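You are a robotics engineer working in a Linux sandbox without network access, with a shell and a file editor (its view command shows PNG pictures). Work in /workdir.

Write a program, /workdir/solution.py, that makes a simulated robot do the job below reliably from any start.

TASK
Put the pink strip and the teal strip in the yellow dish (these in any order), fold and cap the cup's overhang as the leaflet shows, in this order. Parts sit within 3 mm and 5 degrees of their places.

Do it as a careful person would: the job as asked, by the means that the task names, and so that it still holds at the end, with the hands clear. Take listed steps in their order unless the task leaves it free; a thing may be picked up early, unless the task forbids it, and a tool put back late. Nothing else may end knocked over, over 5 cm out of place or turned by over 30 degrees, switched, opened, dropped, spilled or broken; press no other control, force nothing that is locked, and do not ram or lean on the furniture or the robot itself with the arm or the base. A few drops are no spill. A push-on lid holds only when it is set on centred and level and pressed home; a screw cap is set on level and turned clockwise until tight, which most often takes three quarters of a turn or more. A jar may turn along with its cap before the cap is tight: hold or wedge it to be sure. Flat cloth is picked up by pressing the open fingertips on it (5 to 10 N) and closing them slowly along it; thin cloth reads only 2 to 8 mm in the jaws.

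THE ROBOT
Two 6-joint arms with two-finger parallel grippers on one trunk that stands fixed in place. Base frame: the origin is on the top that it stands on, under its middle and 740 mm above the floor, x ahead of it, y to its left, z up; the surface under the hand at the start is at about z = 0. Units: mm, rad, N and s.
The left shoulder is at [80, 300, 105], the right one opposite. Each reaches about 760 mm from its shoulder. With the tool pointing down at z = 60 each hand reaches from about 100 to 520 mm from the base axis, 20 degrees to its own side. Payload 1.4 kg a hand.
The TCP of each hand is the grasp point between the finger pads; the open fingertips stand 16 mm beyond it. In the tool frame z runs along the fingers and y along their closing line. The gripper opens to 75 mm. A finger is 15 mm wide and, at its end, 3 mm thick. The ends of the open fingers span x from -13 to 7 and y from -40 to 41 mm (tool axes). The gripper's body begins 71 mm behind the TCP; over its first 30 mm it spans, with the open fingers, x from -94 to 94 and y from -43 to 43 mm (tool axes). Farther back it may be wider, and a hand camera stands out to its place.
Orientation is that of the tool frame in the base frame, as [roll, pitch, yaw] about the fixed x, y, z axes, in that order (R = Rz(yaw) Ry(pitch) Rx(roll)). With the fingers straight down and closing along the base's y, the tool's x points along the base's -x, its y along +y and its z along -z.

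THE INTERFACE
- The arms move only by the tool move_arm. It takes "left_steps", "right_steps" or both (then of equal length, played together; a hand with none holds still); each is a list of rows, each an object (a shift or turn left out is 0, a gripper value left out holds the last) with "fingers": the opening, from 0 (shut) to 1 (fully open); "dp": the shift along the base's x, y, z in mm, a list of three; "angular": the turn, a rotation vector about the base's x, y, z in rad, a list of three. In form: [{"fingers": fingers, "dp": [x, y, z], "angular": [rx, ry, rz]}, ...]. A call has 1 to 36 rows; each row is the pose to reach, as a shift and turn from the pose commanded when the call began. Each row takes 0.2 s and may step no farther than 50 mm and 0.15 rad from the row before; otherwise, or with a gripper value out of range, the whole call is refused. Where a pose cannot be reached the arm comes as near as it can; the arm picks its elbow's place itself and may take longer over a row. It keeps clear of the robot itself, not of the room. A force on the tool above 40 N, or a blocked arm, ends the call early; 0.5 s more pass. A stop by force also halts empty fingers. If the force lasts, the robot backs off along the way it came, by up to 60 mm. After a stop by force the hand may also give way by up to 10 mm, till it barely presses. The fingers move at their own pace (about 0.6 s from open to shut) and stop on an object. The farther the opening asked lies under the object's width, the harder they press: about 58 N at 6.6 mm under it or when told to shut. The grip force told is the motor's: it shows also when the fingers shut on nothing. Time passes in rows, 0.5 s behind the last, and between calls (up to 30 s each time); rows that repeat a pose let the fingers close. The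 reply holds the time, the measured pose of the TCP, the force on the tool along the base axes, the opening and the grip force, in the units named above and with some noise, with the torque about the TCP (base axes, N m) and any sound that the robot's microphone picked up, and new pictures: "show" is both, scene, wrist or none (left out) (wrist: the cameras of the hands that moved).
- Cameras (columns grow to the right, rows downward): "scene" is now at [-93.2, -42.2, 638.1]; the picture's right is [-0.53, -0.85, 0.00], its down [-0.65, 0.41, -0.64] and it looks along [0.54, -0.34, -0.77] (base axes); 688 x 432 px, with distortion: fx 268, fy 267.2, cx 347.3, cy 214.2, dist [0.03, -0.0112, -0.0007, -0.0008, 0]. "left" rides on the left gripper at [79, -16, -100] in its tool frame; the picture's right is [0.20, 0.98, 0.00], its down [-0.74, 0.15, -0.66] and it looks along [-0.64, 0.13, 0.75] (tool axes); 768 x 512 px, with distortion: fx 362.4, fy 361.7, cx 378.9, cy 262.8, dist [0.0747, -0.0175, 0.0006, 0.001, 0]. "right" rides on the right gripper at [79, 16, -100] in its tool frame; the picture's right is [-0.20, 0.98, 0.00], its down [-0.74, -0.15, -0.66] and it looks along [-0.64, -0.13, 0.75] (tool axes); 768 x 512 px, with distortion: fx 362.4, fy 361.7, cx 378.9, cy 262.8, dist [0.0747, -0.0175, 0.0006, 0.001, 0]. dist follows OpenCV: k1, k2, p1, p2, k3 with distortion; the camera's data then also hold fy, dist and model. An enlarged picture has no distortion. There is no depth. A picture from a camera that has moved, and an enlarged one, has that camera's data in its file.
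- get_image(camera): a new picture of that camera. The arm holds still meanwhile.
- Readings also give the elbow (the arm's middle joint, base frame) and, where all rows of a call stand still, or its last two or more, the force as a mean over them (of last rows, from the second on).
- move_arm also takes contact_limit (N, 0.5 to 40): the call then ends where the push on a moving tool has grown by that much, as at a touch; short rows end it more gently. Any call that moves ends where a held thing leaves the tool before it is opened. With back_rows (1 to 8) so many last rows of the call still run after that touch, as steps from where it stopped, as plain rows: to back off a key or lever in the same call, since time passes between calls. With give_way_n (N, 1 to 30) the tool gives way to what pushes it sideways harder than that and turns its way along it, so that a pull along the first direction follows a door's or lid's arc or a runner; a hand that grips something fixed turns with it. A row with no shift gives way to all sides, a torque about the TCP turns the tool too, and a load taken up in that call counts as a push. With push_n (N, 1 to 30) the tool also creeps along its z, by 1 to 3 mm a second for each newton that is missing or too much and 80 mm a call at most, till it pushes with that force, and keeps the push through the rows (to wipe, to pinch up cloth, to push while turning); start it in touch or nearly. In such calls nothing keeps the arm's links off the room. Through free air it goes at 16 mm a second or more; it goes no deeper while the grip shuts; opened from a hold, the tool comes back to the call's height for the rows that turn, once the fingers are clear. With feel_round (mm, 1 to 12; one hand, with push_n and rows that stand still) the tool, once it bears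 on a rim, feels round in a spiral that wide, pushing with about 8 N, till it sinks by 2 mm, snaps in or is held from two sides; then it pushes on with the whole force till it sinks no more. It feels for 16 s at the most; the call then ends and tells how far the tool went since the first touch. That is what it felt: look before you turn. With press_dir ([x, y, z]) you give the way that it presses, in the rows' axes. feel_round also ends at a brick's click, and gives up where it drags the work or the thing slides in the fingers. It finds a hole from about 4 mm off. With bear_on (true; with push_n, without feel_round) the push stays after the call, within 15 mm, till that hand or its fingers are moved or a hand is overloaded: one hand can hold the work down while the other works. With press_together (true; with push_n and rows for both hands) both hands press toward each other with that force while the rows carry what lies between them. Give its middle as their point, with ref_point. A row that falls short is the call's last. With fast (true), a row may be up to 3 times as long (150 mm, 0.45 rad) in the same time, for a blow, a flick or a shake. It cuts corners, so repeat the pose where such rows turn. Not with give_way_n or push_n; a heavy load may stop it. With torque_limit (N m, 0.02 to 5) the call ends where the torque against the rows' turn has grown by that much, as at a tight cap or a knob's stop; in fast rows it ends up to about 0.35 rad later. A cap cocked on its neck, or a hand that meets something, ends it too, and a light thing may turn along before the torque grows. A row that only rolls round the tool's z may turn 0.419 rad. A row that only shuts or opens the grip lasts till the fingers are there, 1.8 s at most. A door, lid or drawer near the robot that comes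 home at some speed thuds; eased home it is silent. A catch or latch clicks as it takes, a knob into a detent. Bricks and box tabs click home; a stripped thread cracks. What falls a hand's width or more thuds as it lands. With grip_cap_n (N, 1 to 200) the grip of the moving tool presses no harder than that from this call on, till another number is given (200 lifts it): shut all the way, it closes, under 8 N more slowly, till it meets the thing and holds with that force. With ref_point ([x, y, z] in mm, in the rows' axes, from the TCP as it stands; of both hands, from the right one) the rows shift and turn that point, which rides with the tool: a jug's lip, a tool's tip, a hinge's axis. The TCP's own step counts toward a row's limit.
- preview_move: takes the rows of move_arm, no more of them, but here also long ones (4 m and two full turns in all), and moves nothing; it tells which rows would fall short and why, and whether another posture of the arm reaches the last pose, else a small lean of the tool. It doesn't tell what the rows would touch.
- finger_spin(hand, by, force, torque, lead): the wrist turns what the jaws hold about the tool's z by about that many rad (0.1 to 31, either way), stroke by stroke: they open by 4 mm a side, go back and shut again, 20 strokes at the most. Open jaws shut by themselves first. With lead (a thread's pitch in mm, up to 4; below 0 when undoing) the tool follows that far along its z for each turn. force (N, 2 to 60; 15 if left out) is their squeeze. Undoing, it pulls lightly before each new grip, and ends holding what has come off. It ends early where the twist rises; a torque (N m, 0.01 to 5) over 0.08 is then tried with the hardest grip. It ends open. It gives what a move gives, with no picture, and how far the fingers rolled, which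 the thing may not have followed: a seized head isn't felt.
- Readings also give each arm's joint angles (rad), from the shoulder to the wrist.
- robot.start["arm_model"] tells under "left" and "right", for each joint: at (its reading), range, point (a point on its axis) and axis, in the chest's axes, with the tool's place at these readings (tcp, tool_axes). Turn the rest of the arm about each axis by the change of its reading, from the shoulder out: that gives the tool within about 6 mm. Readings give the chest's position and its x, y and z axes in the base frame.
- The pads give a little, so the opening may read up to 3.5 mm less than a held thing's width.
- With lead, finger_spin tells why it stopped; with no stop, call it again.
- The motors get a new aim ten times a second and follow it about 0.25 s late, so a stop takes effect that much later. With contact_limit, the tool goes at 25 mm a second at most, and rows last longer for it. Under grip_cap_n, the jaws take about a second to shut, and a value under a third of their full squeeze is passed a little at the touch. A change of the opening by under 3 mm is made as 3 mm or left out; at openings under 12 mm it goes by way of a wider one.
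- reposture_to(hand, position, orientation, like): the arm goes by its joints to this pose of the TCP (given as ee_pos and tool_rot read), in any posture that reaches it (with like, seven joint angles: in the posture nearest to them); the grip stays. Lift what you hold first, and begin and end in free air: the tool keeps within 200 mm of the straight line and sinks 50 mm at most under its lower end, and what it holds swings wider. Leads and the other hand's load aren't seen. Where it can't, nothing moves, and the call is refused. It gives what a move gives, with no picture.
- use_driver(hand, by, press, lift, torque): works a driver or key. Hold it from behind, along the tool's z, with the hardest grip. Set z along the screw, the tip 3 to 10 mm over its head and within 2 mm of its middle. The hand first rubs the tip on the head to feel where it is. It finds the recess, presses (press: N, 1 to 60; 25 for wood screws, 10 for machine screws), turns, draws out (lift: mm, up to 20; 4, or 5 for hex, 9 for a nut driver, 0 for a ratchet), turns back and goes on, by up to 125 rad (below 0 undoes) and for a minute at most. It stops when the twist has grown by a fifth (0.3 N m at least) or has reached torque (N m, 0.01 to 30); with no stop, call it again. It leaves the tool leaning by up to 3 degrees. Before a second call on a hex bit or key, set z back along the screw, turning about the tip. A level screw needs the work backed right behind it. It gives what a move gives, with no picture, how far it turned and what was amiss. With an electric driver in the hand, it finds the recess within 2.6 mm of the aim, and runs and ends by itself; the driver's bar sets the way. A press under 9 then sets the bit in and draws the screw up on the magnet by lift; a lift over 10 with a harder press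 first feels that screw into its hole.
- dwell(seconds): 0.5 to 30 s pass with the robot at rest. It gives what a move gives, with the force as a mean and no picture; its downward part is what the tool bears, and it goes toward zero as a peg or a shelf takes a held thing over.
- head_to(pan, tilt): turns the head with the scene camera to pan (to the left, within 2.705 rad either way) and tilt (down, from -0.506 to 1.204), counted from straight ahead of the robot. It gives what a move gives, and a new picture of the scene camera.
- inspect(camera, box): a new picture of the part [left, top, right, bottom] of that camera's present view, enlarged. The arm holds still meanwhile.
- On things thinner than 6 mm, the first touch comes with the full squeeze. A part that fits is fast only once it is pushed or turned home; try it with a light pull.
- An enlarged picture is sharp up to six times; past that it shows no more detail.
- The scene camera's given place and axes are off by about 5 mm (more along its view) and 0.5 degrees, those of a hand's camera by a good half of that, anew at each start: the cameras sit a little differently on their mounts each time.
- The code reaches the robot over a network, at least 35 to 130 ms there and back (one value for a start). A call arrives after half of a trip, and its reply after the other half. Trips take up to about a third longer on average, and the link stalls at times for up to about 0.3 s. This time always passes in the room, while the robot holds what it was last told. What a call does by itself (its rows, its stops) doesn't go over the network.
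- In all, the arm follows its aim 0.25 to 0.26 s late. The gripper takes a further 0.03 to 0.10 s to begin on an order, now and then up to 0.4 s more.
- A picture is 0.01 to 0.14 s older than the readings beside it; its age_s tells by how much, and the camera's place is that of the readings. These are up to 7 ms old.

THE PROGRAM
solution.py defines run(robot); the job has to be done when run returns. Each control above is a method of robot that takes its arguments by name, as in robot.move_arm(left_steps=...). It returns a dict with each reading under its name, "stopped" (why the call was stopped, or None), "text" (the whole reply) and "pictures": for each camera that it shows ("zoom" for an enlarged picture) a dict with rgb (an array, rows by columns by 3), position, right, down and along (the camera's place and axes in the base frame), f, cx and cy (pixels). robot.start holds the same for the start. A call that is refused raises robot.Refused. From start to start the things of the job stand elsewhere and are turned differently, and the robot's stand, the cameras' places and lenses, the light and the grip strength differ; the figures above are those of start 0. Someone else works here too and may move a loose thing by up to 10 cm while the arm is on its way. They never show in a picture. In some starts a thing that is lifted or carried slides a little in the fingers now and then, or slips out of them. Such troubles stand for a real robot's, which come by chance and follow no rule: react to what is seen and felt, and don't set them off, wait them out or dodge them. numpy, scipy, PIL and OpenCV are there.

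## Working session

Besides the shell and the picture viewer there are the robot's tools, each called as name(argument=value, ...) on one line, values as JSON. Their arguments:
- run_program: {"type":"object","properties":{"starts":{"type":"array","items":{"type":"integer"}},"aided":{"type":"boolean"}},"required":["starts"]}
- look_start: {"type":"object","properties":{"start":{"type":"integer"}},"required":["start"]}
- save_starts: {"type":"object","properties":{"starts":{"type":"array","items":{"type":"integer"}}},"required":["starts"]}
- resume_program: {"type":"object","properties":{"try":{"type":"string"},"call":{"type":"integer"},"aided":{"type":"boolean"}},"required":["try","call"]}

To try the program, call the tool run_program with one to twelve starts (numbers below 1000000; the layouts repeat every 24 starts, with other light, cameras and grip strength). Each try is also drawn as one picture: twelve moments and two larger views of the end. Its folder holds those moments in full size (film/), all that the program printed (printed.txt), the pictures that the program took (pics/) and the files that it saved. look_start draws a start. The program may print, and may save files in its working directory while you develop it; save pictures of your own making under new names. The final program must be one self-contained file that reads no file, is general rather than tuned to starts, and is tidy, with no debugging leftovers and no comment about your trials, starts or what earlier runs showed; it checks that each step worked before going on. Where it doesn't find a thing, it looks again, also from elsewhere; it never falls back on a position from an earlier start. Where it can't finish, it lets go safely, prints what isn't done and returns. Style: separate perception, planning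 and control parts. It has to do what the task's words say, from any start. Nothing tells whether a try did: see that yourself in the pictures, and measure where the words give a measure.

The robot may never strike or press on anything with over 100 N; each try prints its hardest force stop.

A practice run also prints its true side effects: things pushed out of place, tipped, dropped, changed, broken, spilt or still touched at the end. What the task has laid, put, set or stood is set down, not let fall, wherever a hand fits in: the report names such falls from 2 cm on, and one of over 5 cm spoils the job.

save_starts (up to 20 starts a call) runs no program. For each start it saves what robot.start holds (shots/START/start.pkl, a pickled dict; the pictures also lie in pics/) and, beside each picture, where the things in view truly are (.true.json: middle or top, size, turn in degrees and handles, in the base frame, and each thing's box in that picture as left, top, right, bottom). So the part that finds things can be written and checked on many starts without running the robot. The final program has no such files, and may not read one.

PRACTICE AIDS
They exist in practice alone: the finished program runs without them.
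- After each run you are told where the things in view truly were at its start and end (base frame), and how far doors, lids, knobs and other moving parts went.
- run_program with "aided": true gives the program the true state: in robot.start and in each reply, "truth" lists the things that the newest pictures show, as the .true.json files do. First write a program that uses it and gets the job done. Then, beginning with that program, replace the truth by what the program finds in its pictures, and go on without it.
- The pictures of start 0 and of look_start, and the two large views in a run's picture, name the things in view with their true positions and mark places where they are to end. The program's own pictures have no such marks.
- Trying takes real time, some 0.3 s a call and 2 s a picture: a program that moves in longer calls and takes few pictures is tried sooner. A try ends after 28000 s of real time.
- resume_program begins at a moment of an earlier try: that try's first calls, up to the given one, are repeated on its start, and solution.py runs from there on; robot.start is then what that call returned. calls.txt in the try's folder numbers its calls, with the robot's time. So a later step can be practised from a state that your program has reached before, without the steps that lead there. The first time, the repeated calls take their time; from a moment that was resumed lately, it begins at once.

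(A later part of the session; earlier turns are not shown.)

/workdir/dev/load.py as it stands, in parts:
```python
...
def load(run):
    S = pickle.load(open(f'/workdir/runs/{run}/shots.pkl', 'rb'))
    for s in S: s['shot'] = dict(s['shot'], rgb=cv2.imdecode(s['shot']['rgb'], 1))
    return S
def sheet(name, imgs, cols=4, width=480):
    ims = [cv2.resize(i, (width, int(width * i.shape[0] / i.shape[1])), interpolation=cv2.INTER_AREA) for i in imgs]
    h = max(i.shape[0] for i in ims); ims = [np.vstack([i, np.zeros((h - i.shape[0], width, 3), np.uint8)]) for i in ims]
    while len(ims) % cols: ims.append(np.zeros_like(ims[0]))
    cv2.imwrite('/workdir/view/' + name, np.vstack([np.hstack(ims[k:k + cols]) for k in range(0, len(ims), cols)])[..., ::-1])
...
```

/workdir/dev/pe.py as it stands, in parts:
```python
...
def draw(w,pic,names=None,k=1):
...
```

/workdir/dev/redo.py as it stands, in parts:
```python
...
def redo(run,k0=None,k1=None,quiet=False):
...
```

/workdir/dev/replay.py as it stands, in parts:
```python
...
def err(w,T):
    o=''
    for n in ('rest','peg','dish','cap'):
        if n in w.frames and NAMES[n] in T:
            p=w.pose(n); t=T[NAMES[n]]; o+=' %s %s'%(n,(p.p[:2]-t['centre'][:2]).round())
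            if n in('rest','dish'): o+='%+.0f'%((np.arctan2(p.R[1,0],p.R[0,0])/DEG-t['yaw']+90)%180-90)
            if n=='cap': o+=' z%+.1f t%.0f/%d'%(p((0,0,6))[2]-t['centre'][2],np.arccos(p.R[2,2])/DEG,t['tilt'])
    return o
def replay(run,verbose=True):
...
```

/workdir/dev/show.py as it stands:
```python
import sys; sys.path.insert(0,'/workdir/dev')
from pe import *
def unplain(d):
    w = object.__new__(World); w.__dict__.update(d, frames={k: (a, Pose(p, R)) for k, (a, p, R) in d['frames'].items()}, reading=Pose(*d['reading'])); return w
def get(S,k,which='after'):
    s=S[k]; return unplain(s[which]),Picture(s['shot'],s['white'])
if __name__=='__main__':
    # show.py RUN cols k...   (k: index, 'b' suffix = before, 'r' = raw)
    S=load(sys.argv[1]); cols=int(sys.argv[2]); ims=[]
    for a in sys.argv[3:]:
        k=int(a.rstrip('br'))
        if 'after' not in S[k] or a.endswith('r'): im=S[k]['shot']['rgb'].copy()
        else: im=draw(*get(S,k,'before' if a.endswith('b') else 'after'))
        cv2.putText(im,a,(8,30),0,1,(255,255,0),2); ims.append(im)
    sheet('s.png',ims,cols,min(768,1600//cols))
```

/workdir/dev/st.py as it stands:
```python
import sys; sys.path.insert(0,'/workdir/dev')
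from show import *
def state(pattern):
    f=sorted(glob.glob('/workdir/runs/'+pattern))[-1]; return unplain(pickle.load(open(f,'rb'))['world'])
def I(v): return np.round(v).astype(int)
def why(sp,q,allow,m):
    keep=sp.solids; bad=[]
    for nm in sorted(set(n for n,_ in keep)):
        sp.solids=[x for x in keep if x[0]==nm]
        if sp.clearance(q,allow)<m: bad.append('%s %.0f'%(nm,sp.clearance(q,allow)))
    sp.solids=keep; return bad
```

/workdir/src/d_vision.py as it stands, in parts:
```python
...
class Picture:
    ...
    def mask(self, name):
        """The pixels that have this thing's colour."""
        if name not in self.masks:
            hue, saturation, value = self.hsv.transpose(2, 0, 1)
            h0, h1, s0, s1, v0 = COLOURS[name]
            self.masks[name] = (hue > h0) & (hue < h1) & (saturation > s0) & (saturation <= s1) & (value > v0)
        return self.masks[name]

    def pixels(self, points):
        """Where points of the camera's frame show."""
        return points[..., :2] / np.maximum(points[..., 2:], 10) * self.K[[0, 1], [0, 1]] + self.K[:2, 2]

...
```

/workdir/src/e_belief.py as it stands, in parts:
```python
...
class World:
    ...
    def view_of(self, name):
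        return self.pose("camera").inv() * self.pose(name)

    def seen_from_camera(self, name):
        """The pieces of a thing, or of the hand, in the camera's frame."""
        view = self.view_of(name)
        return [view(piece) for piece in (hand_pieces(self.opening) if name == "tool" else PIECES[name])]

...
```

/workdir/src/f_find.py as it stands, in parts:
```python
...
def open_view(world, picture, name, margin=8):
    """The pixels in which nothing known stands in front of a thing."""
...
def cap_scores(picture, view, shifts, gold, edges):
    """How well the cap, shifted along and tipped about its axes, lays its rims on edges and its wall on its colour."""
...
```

```bash
cd /workdir && cat > /tmp/t9.py <<'EOF'
from st import *
from replay import replay,err
from redo import redo
def crop(w,pic,tag):
    px=pic.pixels(np.vstack(w.seen_from_camera('cap'))); c=(px.min(0)+px.max(0))/2; r=max((px.max(0)-px.min(0))*[.65,1.0]); pic.rgb=255*(pic.rgb/255)**.7; s=int(np.clip(200/r,1,5)); im=draw(w,pic,['cap'],s)
    M=np.array([[120/(s*r),0,120-c[0]*120/r],[0,120/(s*r),80-c[1]*120/r]]); im=cv2.warpAffine(im,M,(240,160),flags=cv2.INTER_LINEAR); cv2.putText(im,tag,(4,16),0,.5,(255,255,0),1); return im
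ims=[]
if sys.argv[1]=='a':
  for n in (25,27,41,42,47):
    S,out=replay(f'015_start{n}',False); ks=[k for k,o in enumerate(out) if 'cap' in o[2]|o[3]]
    print(n,[k for k in ks if 'cap' in out[k][3]],len(ks),err(out[-1][0],S[-1]['truth']))
    ims+=[crop(*out[k][:2],'%d:%d'%(n,k)) for k in ks[:1]+ks[-2:]]
else:
  for run,a,b in (('023_start4',33,38),('023_start7',35,39),('024_start4',0,3)):
    S,res=redo(run,a,b,True); ims+=[crop(*res[k][:2],'%s:%d'%(run[-1],k)) for k in res if 'cap' in res[k][2]|res[k][3]]
    print([k for k in res if 'cap' in res[k][3]])
pickle.dump(ims,open('/tmp/ims_%s.pkl'%sys.argv[1],'wb'))
EOF
export PYTHONPATH=$PYTHONPATH:dev; (python3 /tmp/t9.py a & python3 /tmp/t9.py b; wait); python3 -c "
from st import *
sheet('s.png',pickle.load(open('/tmp/ims_a.pkl','rb'))+pickle.load(open('/tmp/ims_b.pkl','rb')),6,240)"
```

```text
[]
[]
[]
25 [] 9  rest [ 3. -2.]-0 peg [ 2. -3.] dish [ 1. -2.]-0 cap [-0. -2.] z+0.7 t1/0
27 [] 8  rest [11.  3.]+0 peg [10.  4.] dish [13.  8.]+0 cap [13.  6.] z-0.8 t1/0
41 [] 5  rest [-7.  4.]+1 peg [-7.  8.] dish [-8. 11.]+1 cap [-2. 13.] z-4.7 t8/14
42 [] 9  rest [ 9. -1.]-1 peg [10. -4.] dish [10. -6.]-0 cap [ 9. -3.] z-1.4 t11/10
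47 [] 8  rest [-2.  4.]+0 peg [-1.  4.] dish [-1.  7.]-0 cap [1. 6.] z-0.4 t1/0
```

View /workdir/view/s.png

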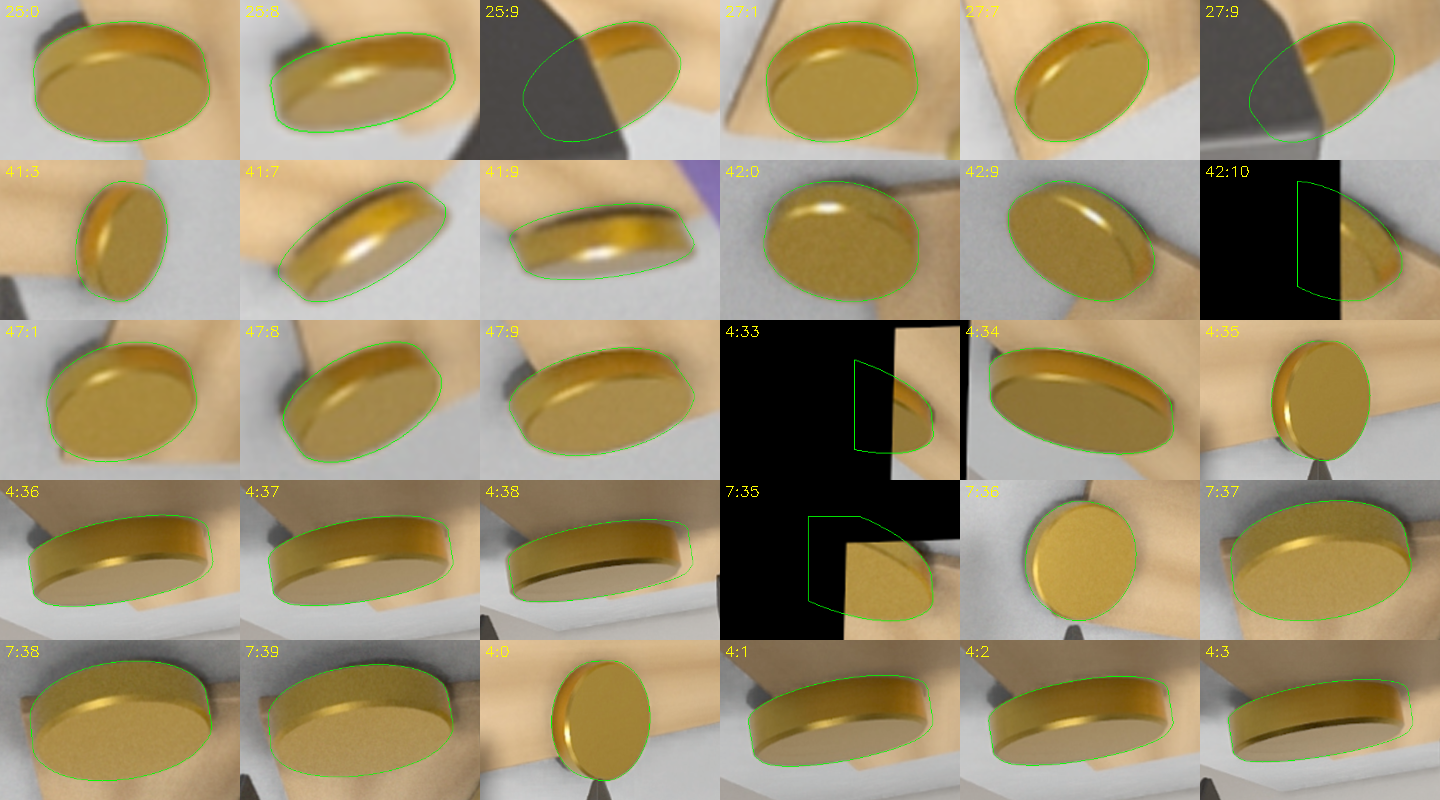

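```bash
cd /workdir && cat > /tmp/t10.py <<'EOF'
from st import *
from redo import redo
S,res=redo('023_start4',33,38,True); w,pic=res[38][:2]; old=get(S,38)[0]
region=open_view(w,pic,'cap',2); gold, edges = (pic.mask("cap") - 0.5) * region, (np.tanh(pic.contrast / 0.35) - 0.2) * region
B=lambda x: cv2.GaussianBlur(x,(0,0),.7)
for v in (w,old): print(v.view_of('cap').p, cap_scores(pic,v.view_of('cap'),np.zeros((1,5)),B(gold),0*edges)*100,cap_scores(pic,v.view_of('cap'),np.zeros((1,5)),0*gold,B(edges))*100)
px=pic.pixels(np.vstack(w.seen_from_camera('cap'))); a,b=I(px.min(0))-20,I(px.max(0))+20; c=lambda im: cv2.resize(im[a[1]:b[1],a[0]:b[0]],None,fx=3.5,fy=3.5)
G3=lambda x: np.dstack([np.clip(x*255,0,255).astype(np.uint8)]*3)
sheet('s.png',[c(draw(w,pic,['cap'])),c(draw(old,pic,['cap'])),c(G3(gold+.5)),c(G3(edges+.2))],2,600)
EOF
PYTHONPATH=$PYTHONPATH:dev python3 /tmp/t10.py
```

```text
[  1.4 -37.2 148. ] [148.5] [231.3]
[ -1.  -38.1 154.1] [150.] [309.7]
```

View /workdir/view/s.png

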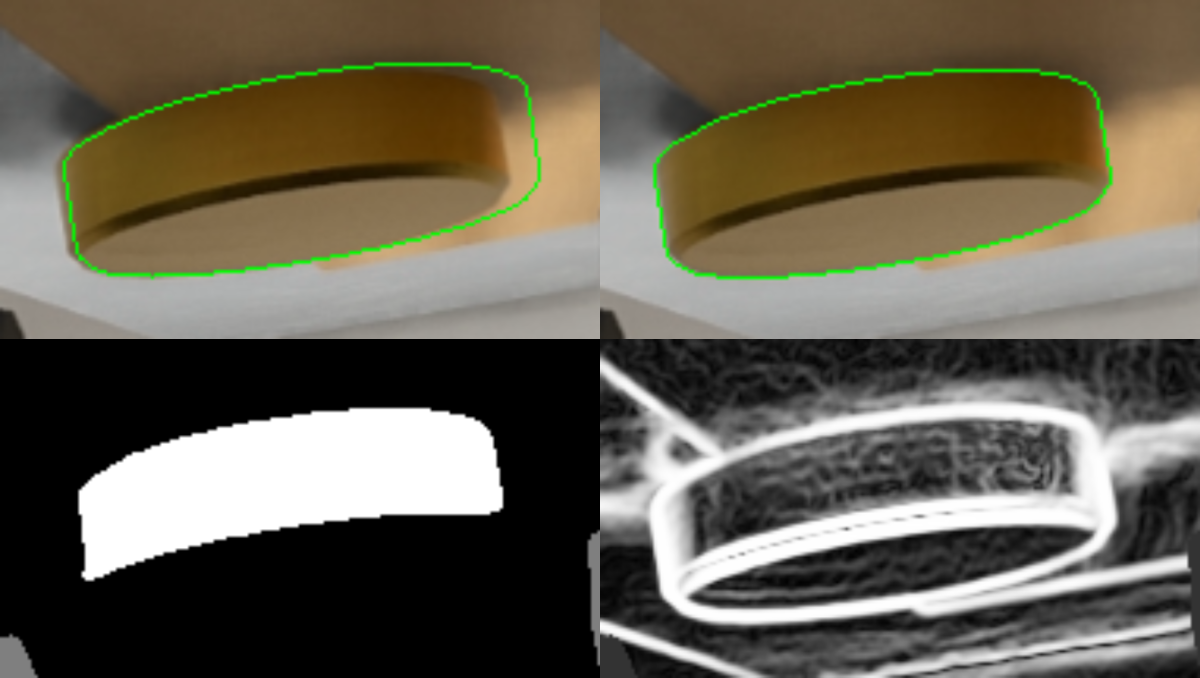

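```bash
cd /workdir && wc -l src/*.py && cat src/a_geom.py src/b_kin.py src/c_shapes.py
```

```text
  123 src/a_geom.py
  106 src/b_kin.py
   84 src/c_shapes.py
  105 src/d_vision.py
  168 src/e_belief.py
  339 src/f_find.py
  267 src/g_plan.py
  145 src/h_control.py
  272 src/i_job.py
 1609 total
"""Lay two strips in the dish, set the cup on its peg, fold its tabs and press its cap on.

The right arm does the job, guided by its hand camera. Units: mm, rad, N.
Parts: geometry, models, perception, planning, control, the job.
"""
import itertools
import re

import cv2
import numpy as np
from scipy.ndimage import map_coordinates
from scipy.optimize import least_squares
from scipy.spatial.transform import Rotation

# ================================================================ geometry

UP = np.array([0.0, 0.0, 1.0])
DEG = np.pi / 180


def unit(v):
    v = np.asarray(v, float)
    return v / np.linalg.norm(v, axis=-1, keepdims=True)


def rot(vector):
    return Rotation.from_rotvec(vector).as_matrix()


def rotvec(matrix):
    return Rotation.from_matrix(matrix).as_rotvec()


def axis_turn(axis, angle):
    c, s = np.cos(angle), np.sin(angle)
    i, j = (axis + 1) % 3, (axis + 2) % 3
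    matrix = np.eye(3)
    matrix[i, i], matrix[i, j], matrix[j, i], matrix[j, j] = c, -s, s, c
    return matrix


def turn_onto(a, b):
    """The least turn that takes direction a to direction b."""
    axis = np.cross(unit(a), unit(b))
    size = np.linalg.norm(axis)
    return rot(axis / max(size, 1e-9) * np.arctan2(size, unit(a) @ unit(b)))


def heading(angle):
    return np.array([np.cos(angle), np.sin(angle), 0.0])


def degrees(first, last, step):
    return np.arange(first, last + step / 2, step) * DEG


class Pose:
    """A rigid frame: origin p and axes in the columns of R."""

    def __init__(self, p=(0, 0, 0), R=None):
        self.p = np.array(p, float)
        self.R = np.eye(3) if R is None else np.array(R, float)

    def __mul__(self, other):
        return Pose(self.p + self.R @ other.p, self.R @ other.R)

    def __call__(self, points):
        return np.asarray(points, float) @ self.R.T + self.p

    def inv(self):
        return Pose(-self.R.T @ self.p, self.R.T)

    def shifted(self, dp):
        return Pose(self.p + dp, self.R)

    def nudged(self, twist):
        """Shifted by twist[:3] and turned by twist[3:], both along its own axes."""
        return self * Pose(twist[:3], rot(twist[3:]))

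    def towards(self, other, t):
        return Pose(self.p + t * (other.p - self.p), rot(t * rotvec(other.R @ self.R.T)) @ self.R)

    def gap(self, other):
        return np.linalg.norm(other.p - self.p), np.linalg.norm(rotvec(other.R @ self.R.T))


def placing(local, point, R):
    """The pose with axes R that has its point local at the given point."""
    return Pose(np.asarray(point, float) - R @ local, R)


def tool_axes(azimuth, lean, roll=0.0):
    """Tool pointing down, leaned forward by lean towards azimuth, then rolled about its own z."""
    return axis_turn(2, azimuth) @ axis_turn(1, np.pi - lean) @ axis_turn(2, roll)


def ring(radius, z, count=36):
    angles = np.arange(count) * 2 * np.pi / count
    return np.c_[radius * np.cos(angles), radius * np.sin(angles), np.full(count, z)]


def corners(*spans):
    return np.array(list(itertools.product(*spans)), float)


class Solid:
    """A box, or a cylinder about z, between the corners low and high of a frame."""

    def __init__(self, pose, low, high, rounded=False):
        self.inverse = (pose * Pose(np.add(low, high) / 2)).inv()
        self.half = np.subtract(high, low) / 2
        self.rounded = rounded

    def distance(self, points):
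        local = np.abs(self.inverse(points))
        over = local - self.half
        if self.rounded:
            over = np.c_[np.hypot(local[:, 0], local[:, 1]) - self.half[0], over[:, 2]]
        return np.linalg.norm(np.maximum(over, 0), axis=1) + np.minimum(over.max(axis=1), 0)


def cylinder(pose, radius, bottom, top):
    return Solid(pose, (-radius, -radius, bottom), (radius, radius, top), rounded=True)


# ================================================================ models: the right arm

ARM_BASE = np.array([60.0, -300.0, 0.0])
SHOULDER = np.array([20.0, 0.0, 105.0])
UPPER_ARM = np.array([0.0, 0.0, 264.0])
FOREARM = np.array([-60.0, 0.0, 245.3])
WRIST = np.array([0.0, 0.0, 73.9])
HAND = np.array([44.0, 0.0, 166.4])
JOINT_LOW = np.array([-2.5, -1.5, 0.30, -1.50, 0.12, -2.02])
JOINT_HIGH = np.array([2.5, 2.0, 2.95, 1.52, 3.02, 2.02])
STIFFNESS = np.array([370, 370, 190, 10, 10, 10]) * 1000.0  # N mm a rad
FULL_OPENING = 75.0
FINGERTIP = np.array([6.0, 0.0, 17.0])  # the corner that is lowest when the tool leans forward
# Sections of a finger from its tip back: z, least x, thickness.
FINGER_SECTIONS = np.array([[17.9, -6, 2.8], [-9, -29, 7.6], [-52, -74, 26], [-71, -94, 26]])
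CAMERA_AT = np.array([78.2, 16.5, -100.0])


def link_frames(q):
    """Frames of upper arm, forearm, wrist and tool at the joint angles q."""
    swing = axis_turn(2, q[0])
    upper = Pose(ARM_BASE + swing @ SHOULDER, swing @ axis_turn(1, q[1]))
    fore = Pose(upper(UPPER_ARM), swing @ axis_turn(1, q[1] + q[2]))
    wrist = Pose(fore(FOREARM), swing @ axis_turn(1, q[1] + q[2] + q[3]))
    axes = wrist.R @ axis_turn(0, q[4] - np.pi / 2) @ axis_turn(2, q[5])
    return upper, fore, wrist, Pose(wrist(WRIST) + axes @ HAND, axes)


def tool_at(q):
    return link_frames(q)[3]


def joint_axes(q):
    """A point on each joint's axis, and that axis."""
    upper, fore, wrist, tool = link_frames(q)
    centre = wrist(WRIST)
    return (np.array([ARM_BASE, upper.p, fore.p, wrist.p, centre, centre]),
            np.array([UP, upper.R[:, 1], fore.R[:, 1], wrist.R[:, 1], wrist.R[:, 0], tool.R[:, 2]]))


def bearing_down(q, force):
    """The joint angles to aim at, so that the fingertips at q press straight down with this force."""
    points, axes = joint_axes(q)
    return q + (axes * np.cross(tool_at(q)(FINGERTIP) - points, -force * UP)).sum(axis=1) / STIFFNESS


def joints_for(tool):
    """Joint angles (elbow up, limits aside) that give this tool pose; None if it is too far."""
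    centre = tool.p - tool.R @ HAND - ARM_BASE
    q0 = np.arctan2(centre[1], centre[0])
    swing = axis_turn(2, q0)
    axes = swing.T @ tool.R
    pitch = np.arctan2(axes[0, 2], axes[2, 2]) % (2 * np.pi)
    q4 = np.pi / 2 - np.arcsin(np.clip(axes[1, 2], -1, 1))
    rest = (axis_turn(1, pitch) @ axis_turn(0, q4 - np.pi / 2)).T @ axes
    span = swing.T @ centre - SHOULDER - axis_turn(1, pitch) @ WRIST
    a, b = UPPER_ARM[2], np.linalg.norm(FOREARM)
    cosine = (span @ span - a * a - b * b) / (2 * a * b)
    if abs(cosine) > 1:
        return None
    bend = np.arccos(cosine)
    q1 = np.arctan2(span[0], span[2]) - np.arctan2(b * np.sin(bend), a + b * cosine)
    q2 = bend - np.arctan2(FOREARM[0], FOREARM[2])
    return np.array([q0, q1, q2, pitch - q1 - q2, q4, np.arctan2(rest[1, 0], rest[0, 0])])


def bearing(point):
    """The azimuth of a point as seen from the arm's base."""
    return np.arctan2(point[1] - ARM_BASE[1], point[0] - ARM_BASE[0])


def hand_pieces(opening):
    """Convex pieces of the fingers and of the gripper's body, in the tool frame."""
    pieces = [corners((-94, 8), (-46, 46), (-101, -62))]
    for side in (-1, 1):
        sections = [np.array([[5.4, 0, z], [5.4, thick, z], [x, 0, z], [x, 2.8, z], [max(x, -44), thick, z]])
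                    for z, x, thick in FINGER_SECTIONS]
        pieces += [(np.vstack(pair) + [0, 0.51 * opening, 0]) * [1, side, 1] for pair in zip(sections, sections[1:])]
    return pieces


def beads(start, end, radius, count):
    """Spheres (x, y, z, radius) along a line."""
    return np.c_[np.linspace(start, end, count), np.full(count, radius)]


def finger_spheres(opening):
    spheres = []
    for z in (16, 9, 1, -9, -22, -37, -52, -64):
        x, thick = (np.interp(-z, -FINGER_SECTIONS[:, 0], FINGER_SECTIONS[:, k]) for k in (1, 2))
        for y in (-opening / 2, opening / 2):
            outer = y + np.copysign(thick - 1, y)
            spheres += [beads((5.5, y, z), (x + 1, y, z), 1, 2 + int(-x / 18)),
                        beads((5.5, outer, z), (max(x + 1, -44), outer, z), 1, 2 + int(-x / 30))]
    return np.vstack(spheres)


PALM_SPHERES = np.vstack([
    np.c_[corners((-86, -58, -30, -2), (-35, -12, 12, 35), (-72, -90)), np.full(32, 9)],
    beads((-44, 0, -120), (-44, 0, -166), 35, 3),
    beads((5, 3, -118), (60, 13, -104), 7, 4),
    beads(CAMERA_AT, CAMERA_AT, 16, 1)])
WRIST_SPHERES = np.vstack([beads((0, -10, 0), (0, 10, 0), 38, 2), beads((0, 0, 74), (-60, 0, 74), 36, 3)])
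FOREARM_SPHERES = np.vstack([beads((0, -10, 0), (0, 10, 0), 45, 2), beads((-55, 0, 50), (-60, 0, 215), 32, 6)])


# ================================================================ models: the things

CUP_RADIUS, CUP_HALF = 27.0, 82.5  # the cup's z runs from its mouth to its foot
TAB_RADIUS, TAB_LENGTH = 25.0, 10.0
TAB_ANGLES = (22.5 + 45 * np.arange(8)) * DEG
PEG_TOP, FOOT_HEIGHT = 181.0, 195.5  # the cup's foot stands this high once it is on the peg
CUP_ON_PEG = FOOT_HEIGHT - CUP_HALF
CAP_RADIUS, CAP_HEIGHT, CAP_SKIRT = 30.0, 12.0, 5.5  # laid on the foot, its skirt hangs so far over it
DISH_HALF, DISH_FLOOR, DISH_RIM = np.array([100.0, 70.0]), 4.0, 30.0
BOARD_TOP = 8.0
CUP_ON_REST = Pose((-5, 0, 50), [[0, 0, 1], [0, -1, 0], [1, 0, 0]])
STRIPS = ("pink", "teal")
STRIP_WIDTH, TAIL_LENGTH = 5.9, 17.0
# Where a strip's helix begins (at its tail) and ends on the cup: z and angle.
STRIP_RUNS = {"pink": ((-53.0, 0.15), (65.3, 0.723)), "teal": ((65.0, -0.729), (-58.5, -0.139))}


class Strip:
    """A strip's shape. Its frame stands where the tail's straight part begins: z along the tail, y through its face."""

    def __init__(self, begin, end):
        z, angle = np.linspace(begin, end, 7).T
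        outward = np.c_[np.cos(angle), np.sin(angle), 0 * z]
        spine = outward * (CUP_RADIUS + 0.4) + np.outer(z, UP)
        across = unit(np.cross(np.gradient(spine, axis=0, edge_order=2), outward))
        inward = UP * np.sign(z[-1] - z[0])
        tail, edge = unit(outward[0] - 0.27 * inward), np.cross(inward, outward[0])
        bend = spine[0] + 3.7 * outward[0] - 3.0 * inward
        self.on_cup = Pose(bend, np.array([edge, np.cross(tail, edge), tail]).T)
        spine = np.vstack([bend + tail * TAIL_LENGTH, bend, spine])
        across = np.vstack([edge, edge, across]) * STRIP_WIDTH / 2
        own = self.on_cup.inv()
        self.spine = own(spine)
        edges = np.stack([own(spine - across), own(spine + across)], axis=1)
        self.pieces = [np.vstack(pair) for pair in zip(edges, edges[1:])]


def rounded_rectangle(half, radius, z):
    arc = ring(radius, z, 24)[:7]
    quarter = arc + [half[0] - radius, half[1] - radius, 0]
    return np.vstack([quarter * [a, b, 1] for a in (1, -1) for b in (1, -1)])


def vee_half(x, side):
    return np.vstack([corners((x - 6, x + 6), (0, 30 * side), (8, 12)), corners((x - 6, x + 6), (21 * side, 30 * side), (33,))])


STRIP_SHAPES = {name: Strip(*run) for name, run in STRIP_RUNS.items()}
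# Convex pieces whose joint outline is each thing's outline in a picture.
PIECES = {
    "rest": [corners((-109.8, 109.8), (-49.9, 49.9), (0, 7.9)), corners((-97, -87), (-22, 22), (8, 45))]
            + [vee_half(x, side) for x in (-50, 50) for side in (-1, 1)],
    "cup": [np.vstack([ring(CUP_RADIUS, -CUP_HALF, 48), ring(CUP_RADIUS, CUP_HALF, 48)])],
    "peg": [np.vstack([ring(18, 54.2), ring(22.1, 59.3), ring(22.1, 172.4), ring(16.2, PEG_TOP)])],
    "dish": [np.vstack([rounded_rectangle(DISH_HALF - inset, 13, z) for inset, z in ((2.5, 4.5), (0.2, 9.5), (0, 29.2))])],
    "cap": [np.vstack([ring(29.85, 0, 48), ring(29.85, 10.5, 48), ring(28.4, CAP_HEIGHT, 48)])],
    **{name: shape.pieces for name, shape in STRIP_SHAPES.items()}}
# Spheres that cover a thing while it is carried.
LOAD_SPHERES = {
    "cup": beads((0, 0, -68), (0, 0, 76), 30, 7),
    "cap": np.c_[ring(25, 6, 12), np.full(12, 7)],
    **{name: np.c_[shape.spine, np.full(len(shape.spine), 3)] for name, shape in STRIP_SHAPES.items()}}


def solids_of(name, pose):
    """What the arm has to keep clear of, for a thing at this pose."""
    if name == "rest":
        return [Solid(pose, (-110, -50, 0), (110, 50, 8)), Solid(pose, (-97, -22, 0), (-87, 22, 45)),
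                Solid(pose, (-56, -30, 0), (-44, 30, 33)), Solid(pose, (44, -30, 0), (56, 30, 33))]
    if name == "cup":
        return [cylinder(pose, CUP_RADIUS, -CUP_HALF, CUP_HALF + TAB_LENGTH)]
    if name == "peg":
        return [cylinder(pose, 82, 0, 18), cylinder(pose, 22, 0, PEG_TOP)]
    if name == "dish":
        x, y = DISH_HALF
        return [Solid(pose, low + (0,), high + (DISH_RIM,)) for low, high in (
            ((-x, -y), (8 - x, y)), ((x - 8, -y), (x, y)), ((-x, -y), (x, 8 - y)), ((-x, y - 8), (x, y)))]
    if name == "cap":
        return [cylinder(pose, CAP_RADIUS, 0, CAP_HEIGHT)]
    spine = STRIP_SHAPES[name].spine
    return [Solid(pose, (-3, -1, 0), (3, 1, TAIL_LENGTH)),
            cylinder(pose * Pose(spine[2], turn_onto(UP, spine[-1] - spine[2])), 3, 0, 122)]
```

```bash
cd /workdir && cat src/d_vision.py src/e_belief.py
```

```text
# ================================================================ perception: pictures

# Hue from, hue to (degrees), least and most saturation, least brightness.
COLOURS = {"peg": (240, 292, 0.28, 1.0, 0.08), "dish": (43, 68, 0.36, 1.0, 0.15), "rest": (22, 41, 0.30, 0.64, 0.13),
           "cap": (26, 44, 0.65, 1.0, 0.10), "pink": (320, 347, 0.28, 1.0, 0.15), "teal": (163, 188, 0.35, 1.0, 0.10)}


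class Picture:
    """A picture of the hand's camera, undistorted and white balanced."""

    def __init__(self, shot, white):
        self.K = np.array([[shot["f"], 0, shot["cx"]], [0, shot["fy"], shot["cy"]], [0, 0, 1]])
        dist = np.array(shot["dist"], float)
        self.rgb = cv2.undistort(shot["rgb"], self.K, dist).astype(np.float32) / white.astype(np.float32)
        covered = cv2.undistort(np.full(self.rgb.shape[:2], 255, np.uint8), self.K, dist) == 255
        self.frame = cv2.erode(covered.astype(np.uint8), np.ones((9, 9)), borderValue=0) > 0
        self.hsv = cv2.cvtColor(cv2.GaussianBlur(self.rgb, (0, 0), 0.8) / 255, cv2.COLOR_RGB2HSV)
        self.masks = {}
        shades = cv2.GaussianBlur(np.sqrt(self.rgb), (0, 0), 1)
        self.contrast = np.linalg.norm(np.concatenate(np.gradient(shades, axis=(0, 1)), axis=-1), axis=-1)
        self.edges = self.contrast > 0.17

    def mask(self, name):
        """The pixels that have this thing's colour."""
        if name not in self.masks:
            hue, saturation, value = self.hsv.transpose(2, 0, 1)
            h0, h1, s0, s1, v0 = COLOURS[name]
            self.masks[name] = (hue > h0) & (hue < h1) & (saturation > s0) & (saturation <= s1) & (value > v0)
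        return self.masks[name]

    def pixels(self, points):
        """Where points of the camera's frame show."""
        return points[..., :2] / np.maximum(points[..., 2:], 10) * self.K[[0, 1], [0, 1]] + self.K[:2, 2]

    def rays(self, pixels):
        flat = (np.asarray(pixels, float) - self.K[:2, 2]) / self.K[[0, 1], [0, 1]]
        return np.concatenate([flat, np.ones_like(flat[..., :1])], axis=-1)

    def silhouette(self, pieces, margin=0, scale=1.0):
        """The pixels covered by convex pieces that are given in the camera's frame."""
        image = np.zeros([round(n * scale) for n in self.frame.shape], np.uint8)
        for piece in pieces:
            if piece[:, 2].max() > 10:
                hull = cv2.convexHull((self.pixels(piece) * scale * 8).astype(np.int32))
                cv2.fillConvexPoly(image, hull, 1, shift=3)
                if margin:
                    cv2.polylines(image, [hull], True, 1, 2 * margin + 1, shift=3)
        return image > 0

    def holds(self, region, pixels):
        """Whether each of the pixels lies in a region of the picture."""
        index = np.round(pixels).astype(int)
        inside = ((index >= 0) & (index < region.shape[::-1])).all(axis=-1)
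        index = np.where(inside[..., None], index, 0)
        return inside & region[index[..., 1], index[..., 0]]

    def colours_at(self, pixels):
        where = [pixels[..., 1], pixels[..., 0]]
        return np.stack([map_coordinates(self.rgb[..., k], where, order=1, mode="nearest") for k in range(3)], axis=-1)

    def outline(self, mask, region):
        """Points where a mask's border runs along an edge within a region, set on that edge to a part of a pixel."""
        contours = cv2.findContours(mask.astype(np.uint8), cv2.RETR_LIST, cv2.CHAIN_APPROX_NONE)[0]
        points = np.vstack([np.zeros((0, 2), int)] + [c[::3, 0] for c in contours if len(c) > 30])
        points = points[self.holds(region, points)]
        soft = cv2.GaussianBlur(mask.astype(np.float32), (0, 0), 1.5)
        slope = np.stack([cv2.Sobel(soft, -1, 1, 0), cv2.Sobel(soft, -1, 0, 1)], axis=-1)[points[:, 1], points[:, 0]]
        outward = -slope / (np.linalg.norm(slope, axis=1, keepdims=True) + 1e-6)
        steps = np.arange(-2.5, 3.51, 0.25)
        colours = self.colours_at(points[:, None] + steps[:, None] * outward[:, None])
        colours -= colours[:, :2].mean(axis=1, keepdims=True)
        change = colours[:, -2:].mean(axis=1, keepdims=True)
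        outside = (colours * change).sum(axis=2) / ((change ** 2).sum(axis=2) + 1e-6)
        points = points + (steps[-1] + 0.125 - np.clip(outside, 0, 1).sum(axis=1) * 0.25)[:, None] * outward
        return points[self.holds(self.edges, points) & (np.linalg.norm(change[:, 0], axis=1) > 9)]


def nearest_on_outline(picture, pieces, points):
    """For each image point: its signed distance from the joint outline of convex pieces (given in the
    camera's frame), and the outward normal and the point in space of the outline there."""
    rows = np.arange(len(points))
    distance, normal, source = np.full(len(points), np.inf), np.zeros((len(points), 2)), np.zeros((len(points), 3))
    for piece in pieces:
        pixels = picture.pixels(piece)
        order = cv2.convexHull(pixels.astype(np.float32), returnPoints=False)[:, 0]
        following = np.roll(order, -1)
        edge = pixels[following] - pixels[order]
        length = np.linalg.norm(edge, axis=1) + 1e-9
        normals = np.c_[edge[:, 1], -edge[:, 0]] / length[:, None]
        offset = points[:, None] - pixels[order]
        t = np.clip((offset * edge).sum(axis=2) / length ** 2, 0, 1)
        away = offset - t[..., None] * edge
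        k = (away ** 2).sum(axis=2).argmin(axis=1)
        away, t = away[rows, k], t[rows, k]
        size = np.linalg.norm(away, axis=1) + 1e-9
        sign = np.where(((offset * normals).sum(axis=2) <= 0).all(axis=1), -1.0, 1.0)
        a, b = piece[order[k]], piece[following[k]]
        t = t * a[:, 2] / (t * a[:, 2] + (1 - t) * b[:, 2])
        better = sign * size < distance
        distance[better] = (sign * size)[better]
        normal[better] = (away * (sign / size)[:, None])[better]
        source[better] = (a + t[:, None] * (b - a))[better]
    return distance, normal, source


# ================================================================ perception: what is where

# A joint lies off its motor's reading by a fixed offset, by its sag, and by a play that changes as it moves.
OFFSET_SPREAD = np.array([0, 1.3, 1.2, 1.5, 1.3, 2.5]) * DEG
SAG = np.array([0, 0.55, 0.3, 0.9, 0, 0]) * DEG
PLAY_SPREAD = np.array([0.37, 0.22, 0.45, 0.35, 0.5, 0.4]) * DEG
MOUNT_SPREAD = np.r_[2.2, 2.2, 3.8, np.full(3, 0.35 * DEG)]


def spread(shift, turn):
    """Standard deviations along and about a frame's axes, from mm and degrees."""
    return np.r_[np.broadcast_to(shift, 3), np.broadcast_to(turn, 3) * DEG]


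def levers(q):
    """How much of the arm's weight hangs on each joint, roughly from 0 to 1."""
    upper, fore, wrist, tool = link_frames(q)
    out = [(point - upper.p) @ heading(q[0]) for point in (fore.p, wrist.p, tool((-44, 0, -110)))]
    return np.array([0, (out[1] + out[2]) / 1000, (out[1] + out[2] - 2 * out[0]) / 600, (out[2] - out[1]) / 130, 0, 0])


class World:
    """A Kalman filter over the arm's joint errors and the poses of its camera and of the things.

    Each frame hangs on a parent (None for the table, or "tool"); its error is a twist along its own axes.
    """

    SLOTS = ("offsets", "play", "camera", "rest", "cup", "pink", "teal", "peg", "dish", "cap")

    def __init__(self, mount):
        self.offsets, self.play = np.zeros(6), np.zeros(6)
        self.frames = {}
        self.cup_print = None
        self.cov = np.diag(np.r_[OFFSET_SPREAD, PLAY_SPREAD, np.zeros(6 * len(self.SLOTS) - 12)] ** 2)
        self.motors, self.reading, self.opening = None, None, FULL_OPENING
        self.place("camera", "tool", mount, MOUNT_SPREAD)

    def copy(self):
        other = object.__new__(World)
        other.__dict__.update(self.__dict__, frames=dict(self.frames), cov=self.cov.copy())
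        return other

    def slot(self, name):
        first = 6 * self.SLOTS.index(name)
        return slice(first, first + 6)

    def things(self):
        return [name for name in self.frames if name != "camera"]

    def chain(self, name):
        """A frame and all that it hangs on."""
        return [] if name is None else ["tool"] if name == "tool" else [name] + self.chain(self.frames[name][0])

    def riders(self, name):
        """The things that hang on a frame."""
        return [other for other in self.things() if name in self.chain(other)[1:]]

    def place(self, name, parent, pose, deviations):
        self.frames[name] = parent, pose
        self.cov[self.slot(name)] = self.cov[:, self.slot(name)] = 0
        self.loosen(name, deviations)

    def rehang(self, name, parent, deviations):
        self.place(name, parent, self.pose(parent).inv() * self.pose(name), deviations)

    def loosen(self, name, deviations):
        self.cov[self.slot(name), self.slot(name)] += np.diag(np.square(deviations))

    def forget(self, name):
        for other in self.riders(name) + [name]:
            self.frames.pop(other, None)

    def follow(self, motors, reading, opening):
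        """Take in new readings. The farther the joints moved, the less is known of their play."""
        if self.motors is not None:
            kept, play = np.exp(-np.sqrt(np.linalg.norm(motors - self.motors) / 0.8)), self.slot("play")
            self.play = self.play * kept
            self.cov[play] *= kept
            self.cov[:, play] *= kept
            self.loosen("play", PLAY_SPREAD * np.sqrt(1 - kept ** 2))
        self.motors, self.reading, self.opening = motors, reading, opening

    def error(self, q):
        return self.offsets + self.play + SAG * levers(q)

    def joints(self):
        return self.motors + self.error(self.motors)

    def pose(self, name):
        if name is None:
            return Pose()
        if name == "tool":
            return tool_at(self.joints()) * tool_at(self.motors).inv() * self.reading
        parent, pose = self.frames[name]
        return self.pose(parent) * pose

    def view_of(self, name):
        return self.pose("camera").inv() * self.pose(name)

    def seen_from_camera(self, name):
        """The pieces of a thing, or of the hand, in the camera's frame."""
        view = self.view_of(name)
        return [view(piece) for piece in (hand_pieces(self.opening) if name == "tool" else PIECES[name])]

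    def corrected(self, change):
        other = self.copy()
        other.change = change
        other.offsets, other.play = self.offsets + change[:6], self.play + change[6:12]
        other.frames = {name: (parent, pose.nudged(change[self.slot(name)])) for name, (parent, pose) in self.frames.items()}
        return other

    def slopes(self, name, points, directions):
        """How far points of a thing move along directions, as the camera sees it, with each error."""
        slopes = np.zeros((len(points), len(self.cov)))
        for sign, frames in ((1, self.chain(name)), (-1, self.chain("camera"))):
            for frame in frames:
                if frame == "tool":
                    moves = np.array([(directions * np.cross(axis, points - point)).sum(axis=1)
                                      for point, axis in zip(*joint_axes(self.joints()))]).T
                    slopes[:, :12] += sign * np.c_[moves, moves]
                else:
                    pose = self.pose(frame)
                    slopes[:, self.slot(frame)] += sign * np.c_[directions @ pose.R, np.cross(points - pose.p, directions) @ pose.R]
        return slopes

    def pixel_slopes(self, picture, name, points, across):
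        """How far points of a thing (in the camera's frame) move along directions in the picture with each error."""
        depth = np.maximum(points[:, 2:], 10)
        sideways = across * picture.K[[0, 1], [0, 1]] / depth
        directions = np.c_[sideways, -(sideways * points[:, :2] / depth).sum(axis=1)]
        camera = self.pose("camera")
        return self.slopes(name, camera(points), directions @ camera.R.T)

    def outline_misfit(self, picture, name, pixels):
        """How far pixels lie outside a thing's outline, and how each error changes that."""
        distance, normal, source = nearest_on_outline(picture, self.seen_from_camera(name), pixels)
        return distance, -self.pixel_slopes(picture, name, source, normal)

    def mark_misfit(self, picture, name, marks, pixels):
        """How far marks on a thing show from the given pixels, and how each error changes that."""
        points = self.view_of(name)(marks)
        across = np.tile(np.eye(2), (len(points), 1))
        return (picture.pixels(points) - pixels).ravel(), self.pixel_slopes(picture, name, points.repeat(2, axis=0), across)

    def doubt(self, slopes):
        """The standard deviation of quantities with these slopes."""
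        return np.sqrt(np.maximum(((slopes @ self.cov) * slopes).sum(axis=1), 0))

    def fitted(self, misfit, widest, noise, count, start=None):
        """The belief that makes misfit(belief) small, stray measurements aside, beginning at the belief start.

        As neighbouring measurements err alike, all of them together weigh no more than count do.
        """
        size = len(self.cov)
        world, change = (self, np.zeros(size)) if start in (None, self) else (start, start.change)
        first_gate = np.clip(2.5 * self.doubt(misfit(world)[1]) + 3, 4, widest)
        for progress in (0, 0, 0.2, 0.4, 0.6, 0.8, 1, 1):
            distance, slopes = misfit(world)
            gate = first_gate ** (1 - progress) * (3.3 * noise) ** progress
            weight = np.maximum(1 - (distance / gate) ** 2, 0) ** 2
            weight *= min(1, count / max(weight.sum(), 1)) / (0.8 * noise + 0.06 * gate) ** 2
            cov = np.linalg.solve(np.eye(size) + self.cov @ (slopes.T * weight) @ slopes, self.cov)
            change = cov @ (slopes.T * weight) @ (slopes @ change - distance)
            world = self.corrected(change)
        world.cov = (cov + cov.T) / 2
        return world
```

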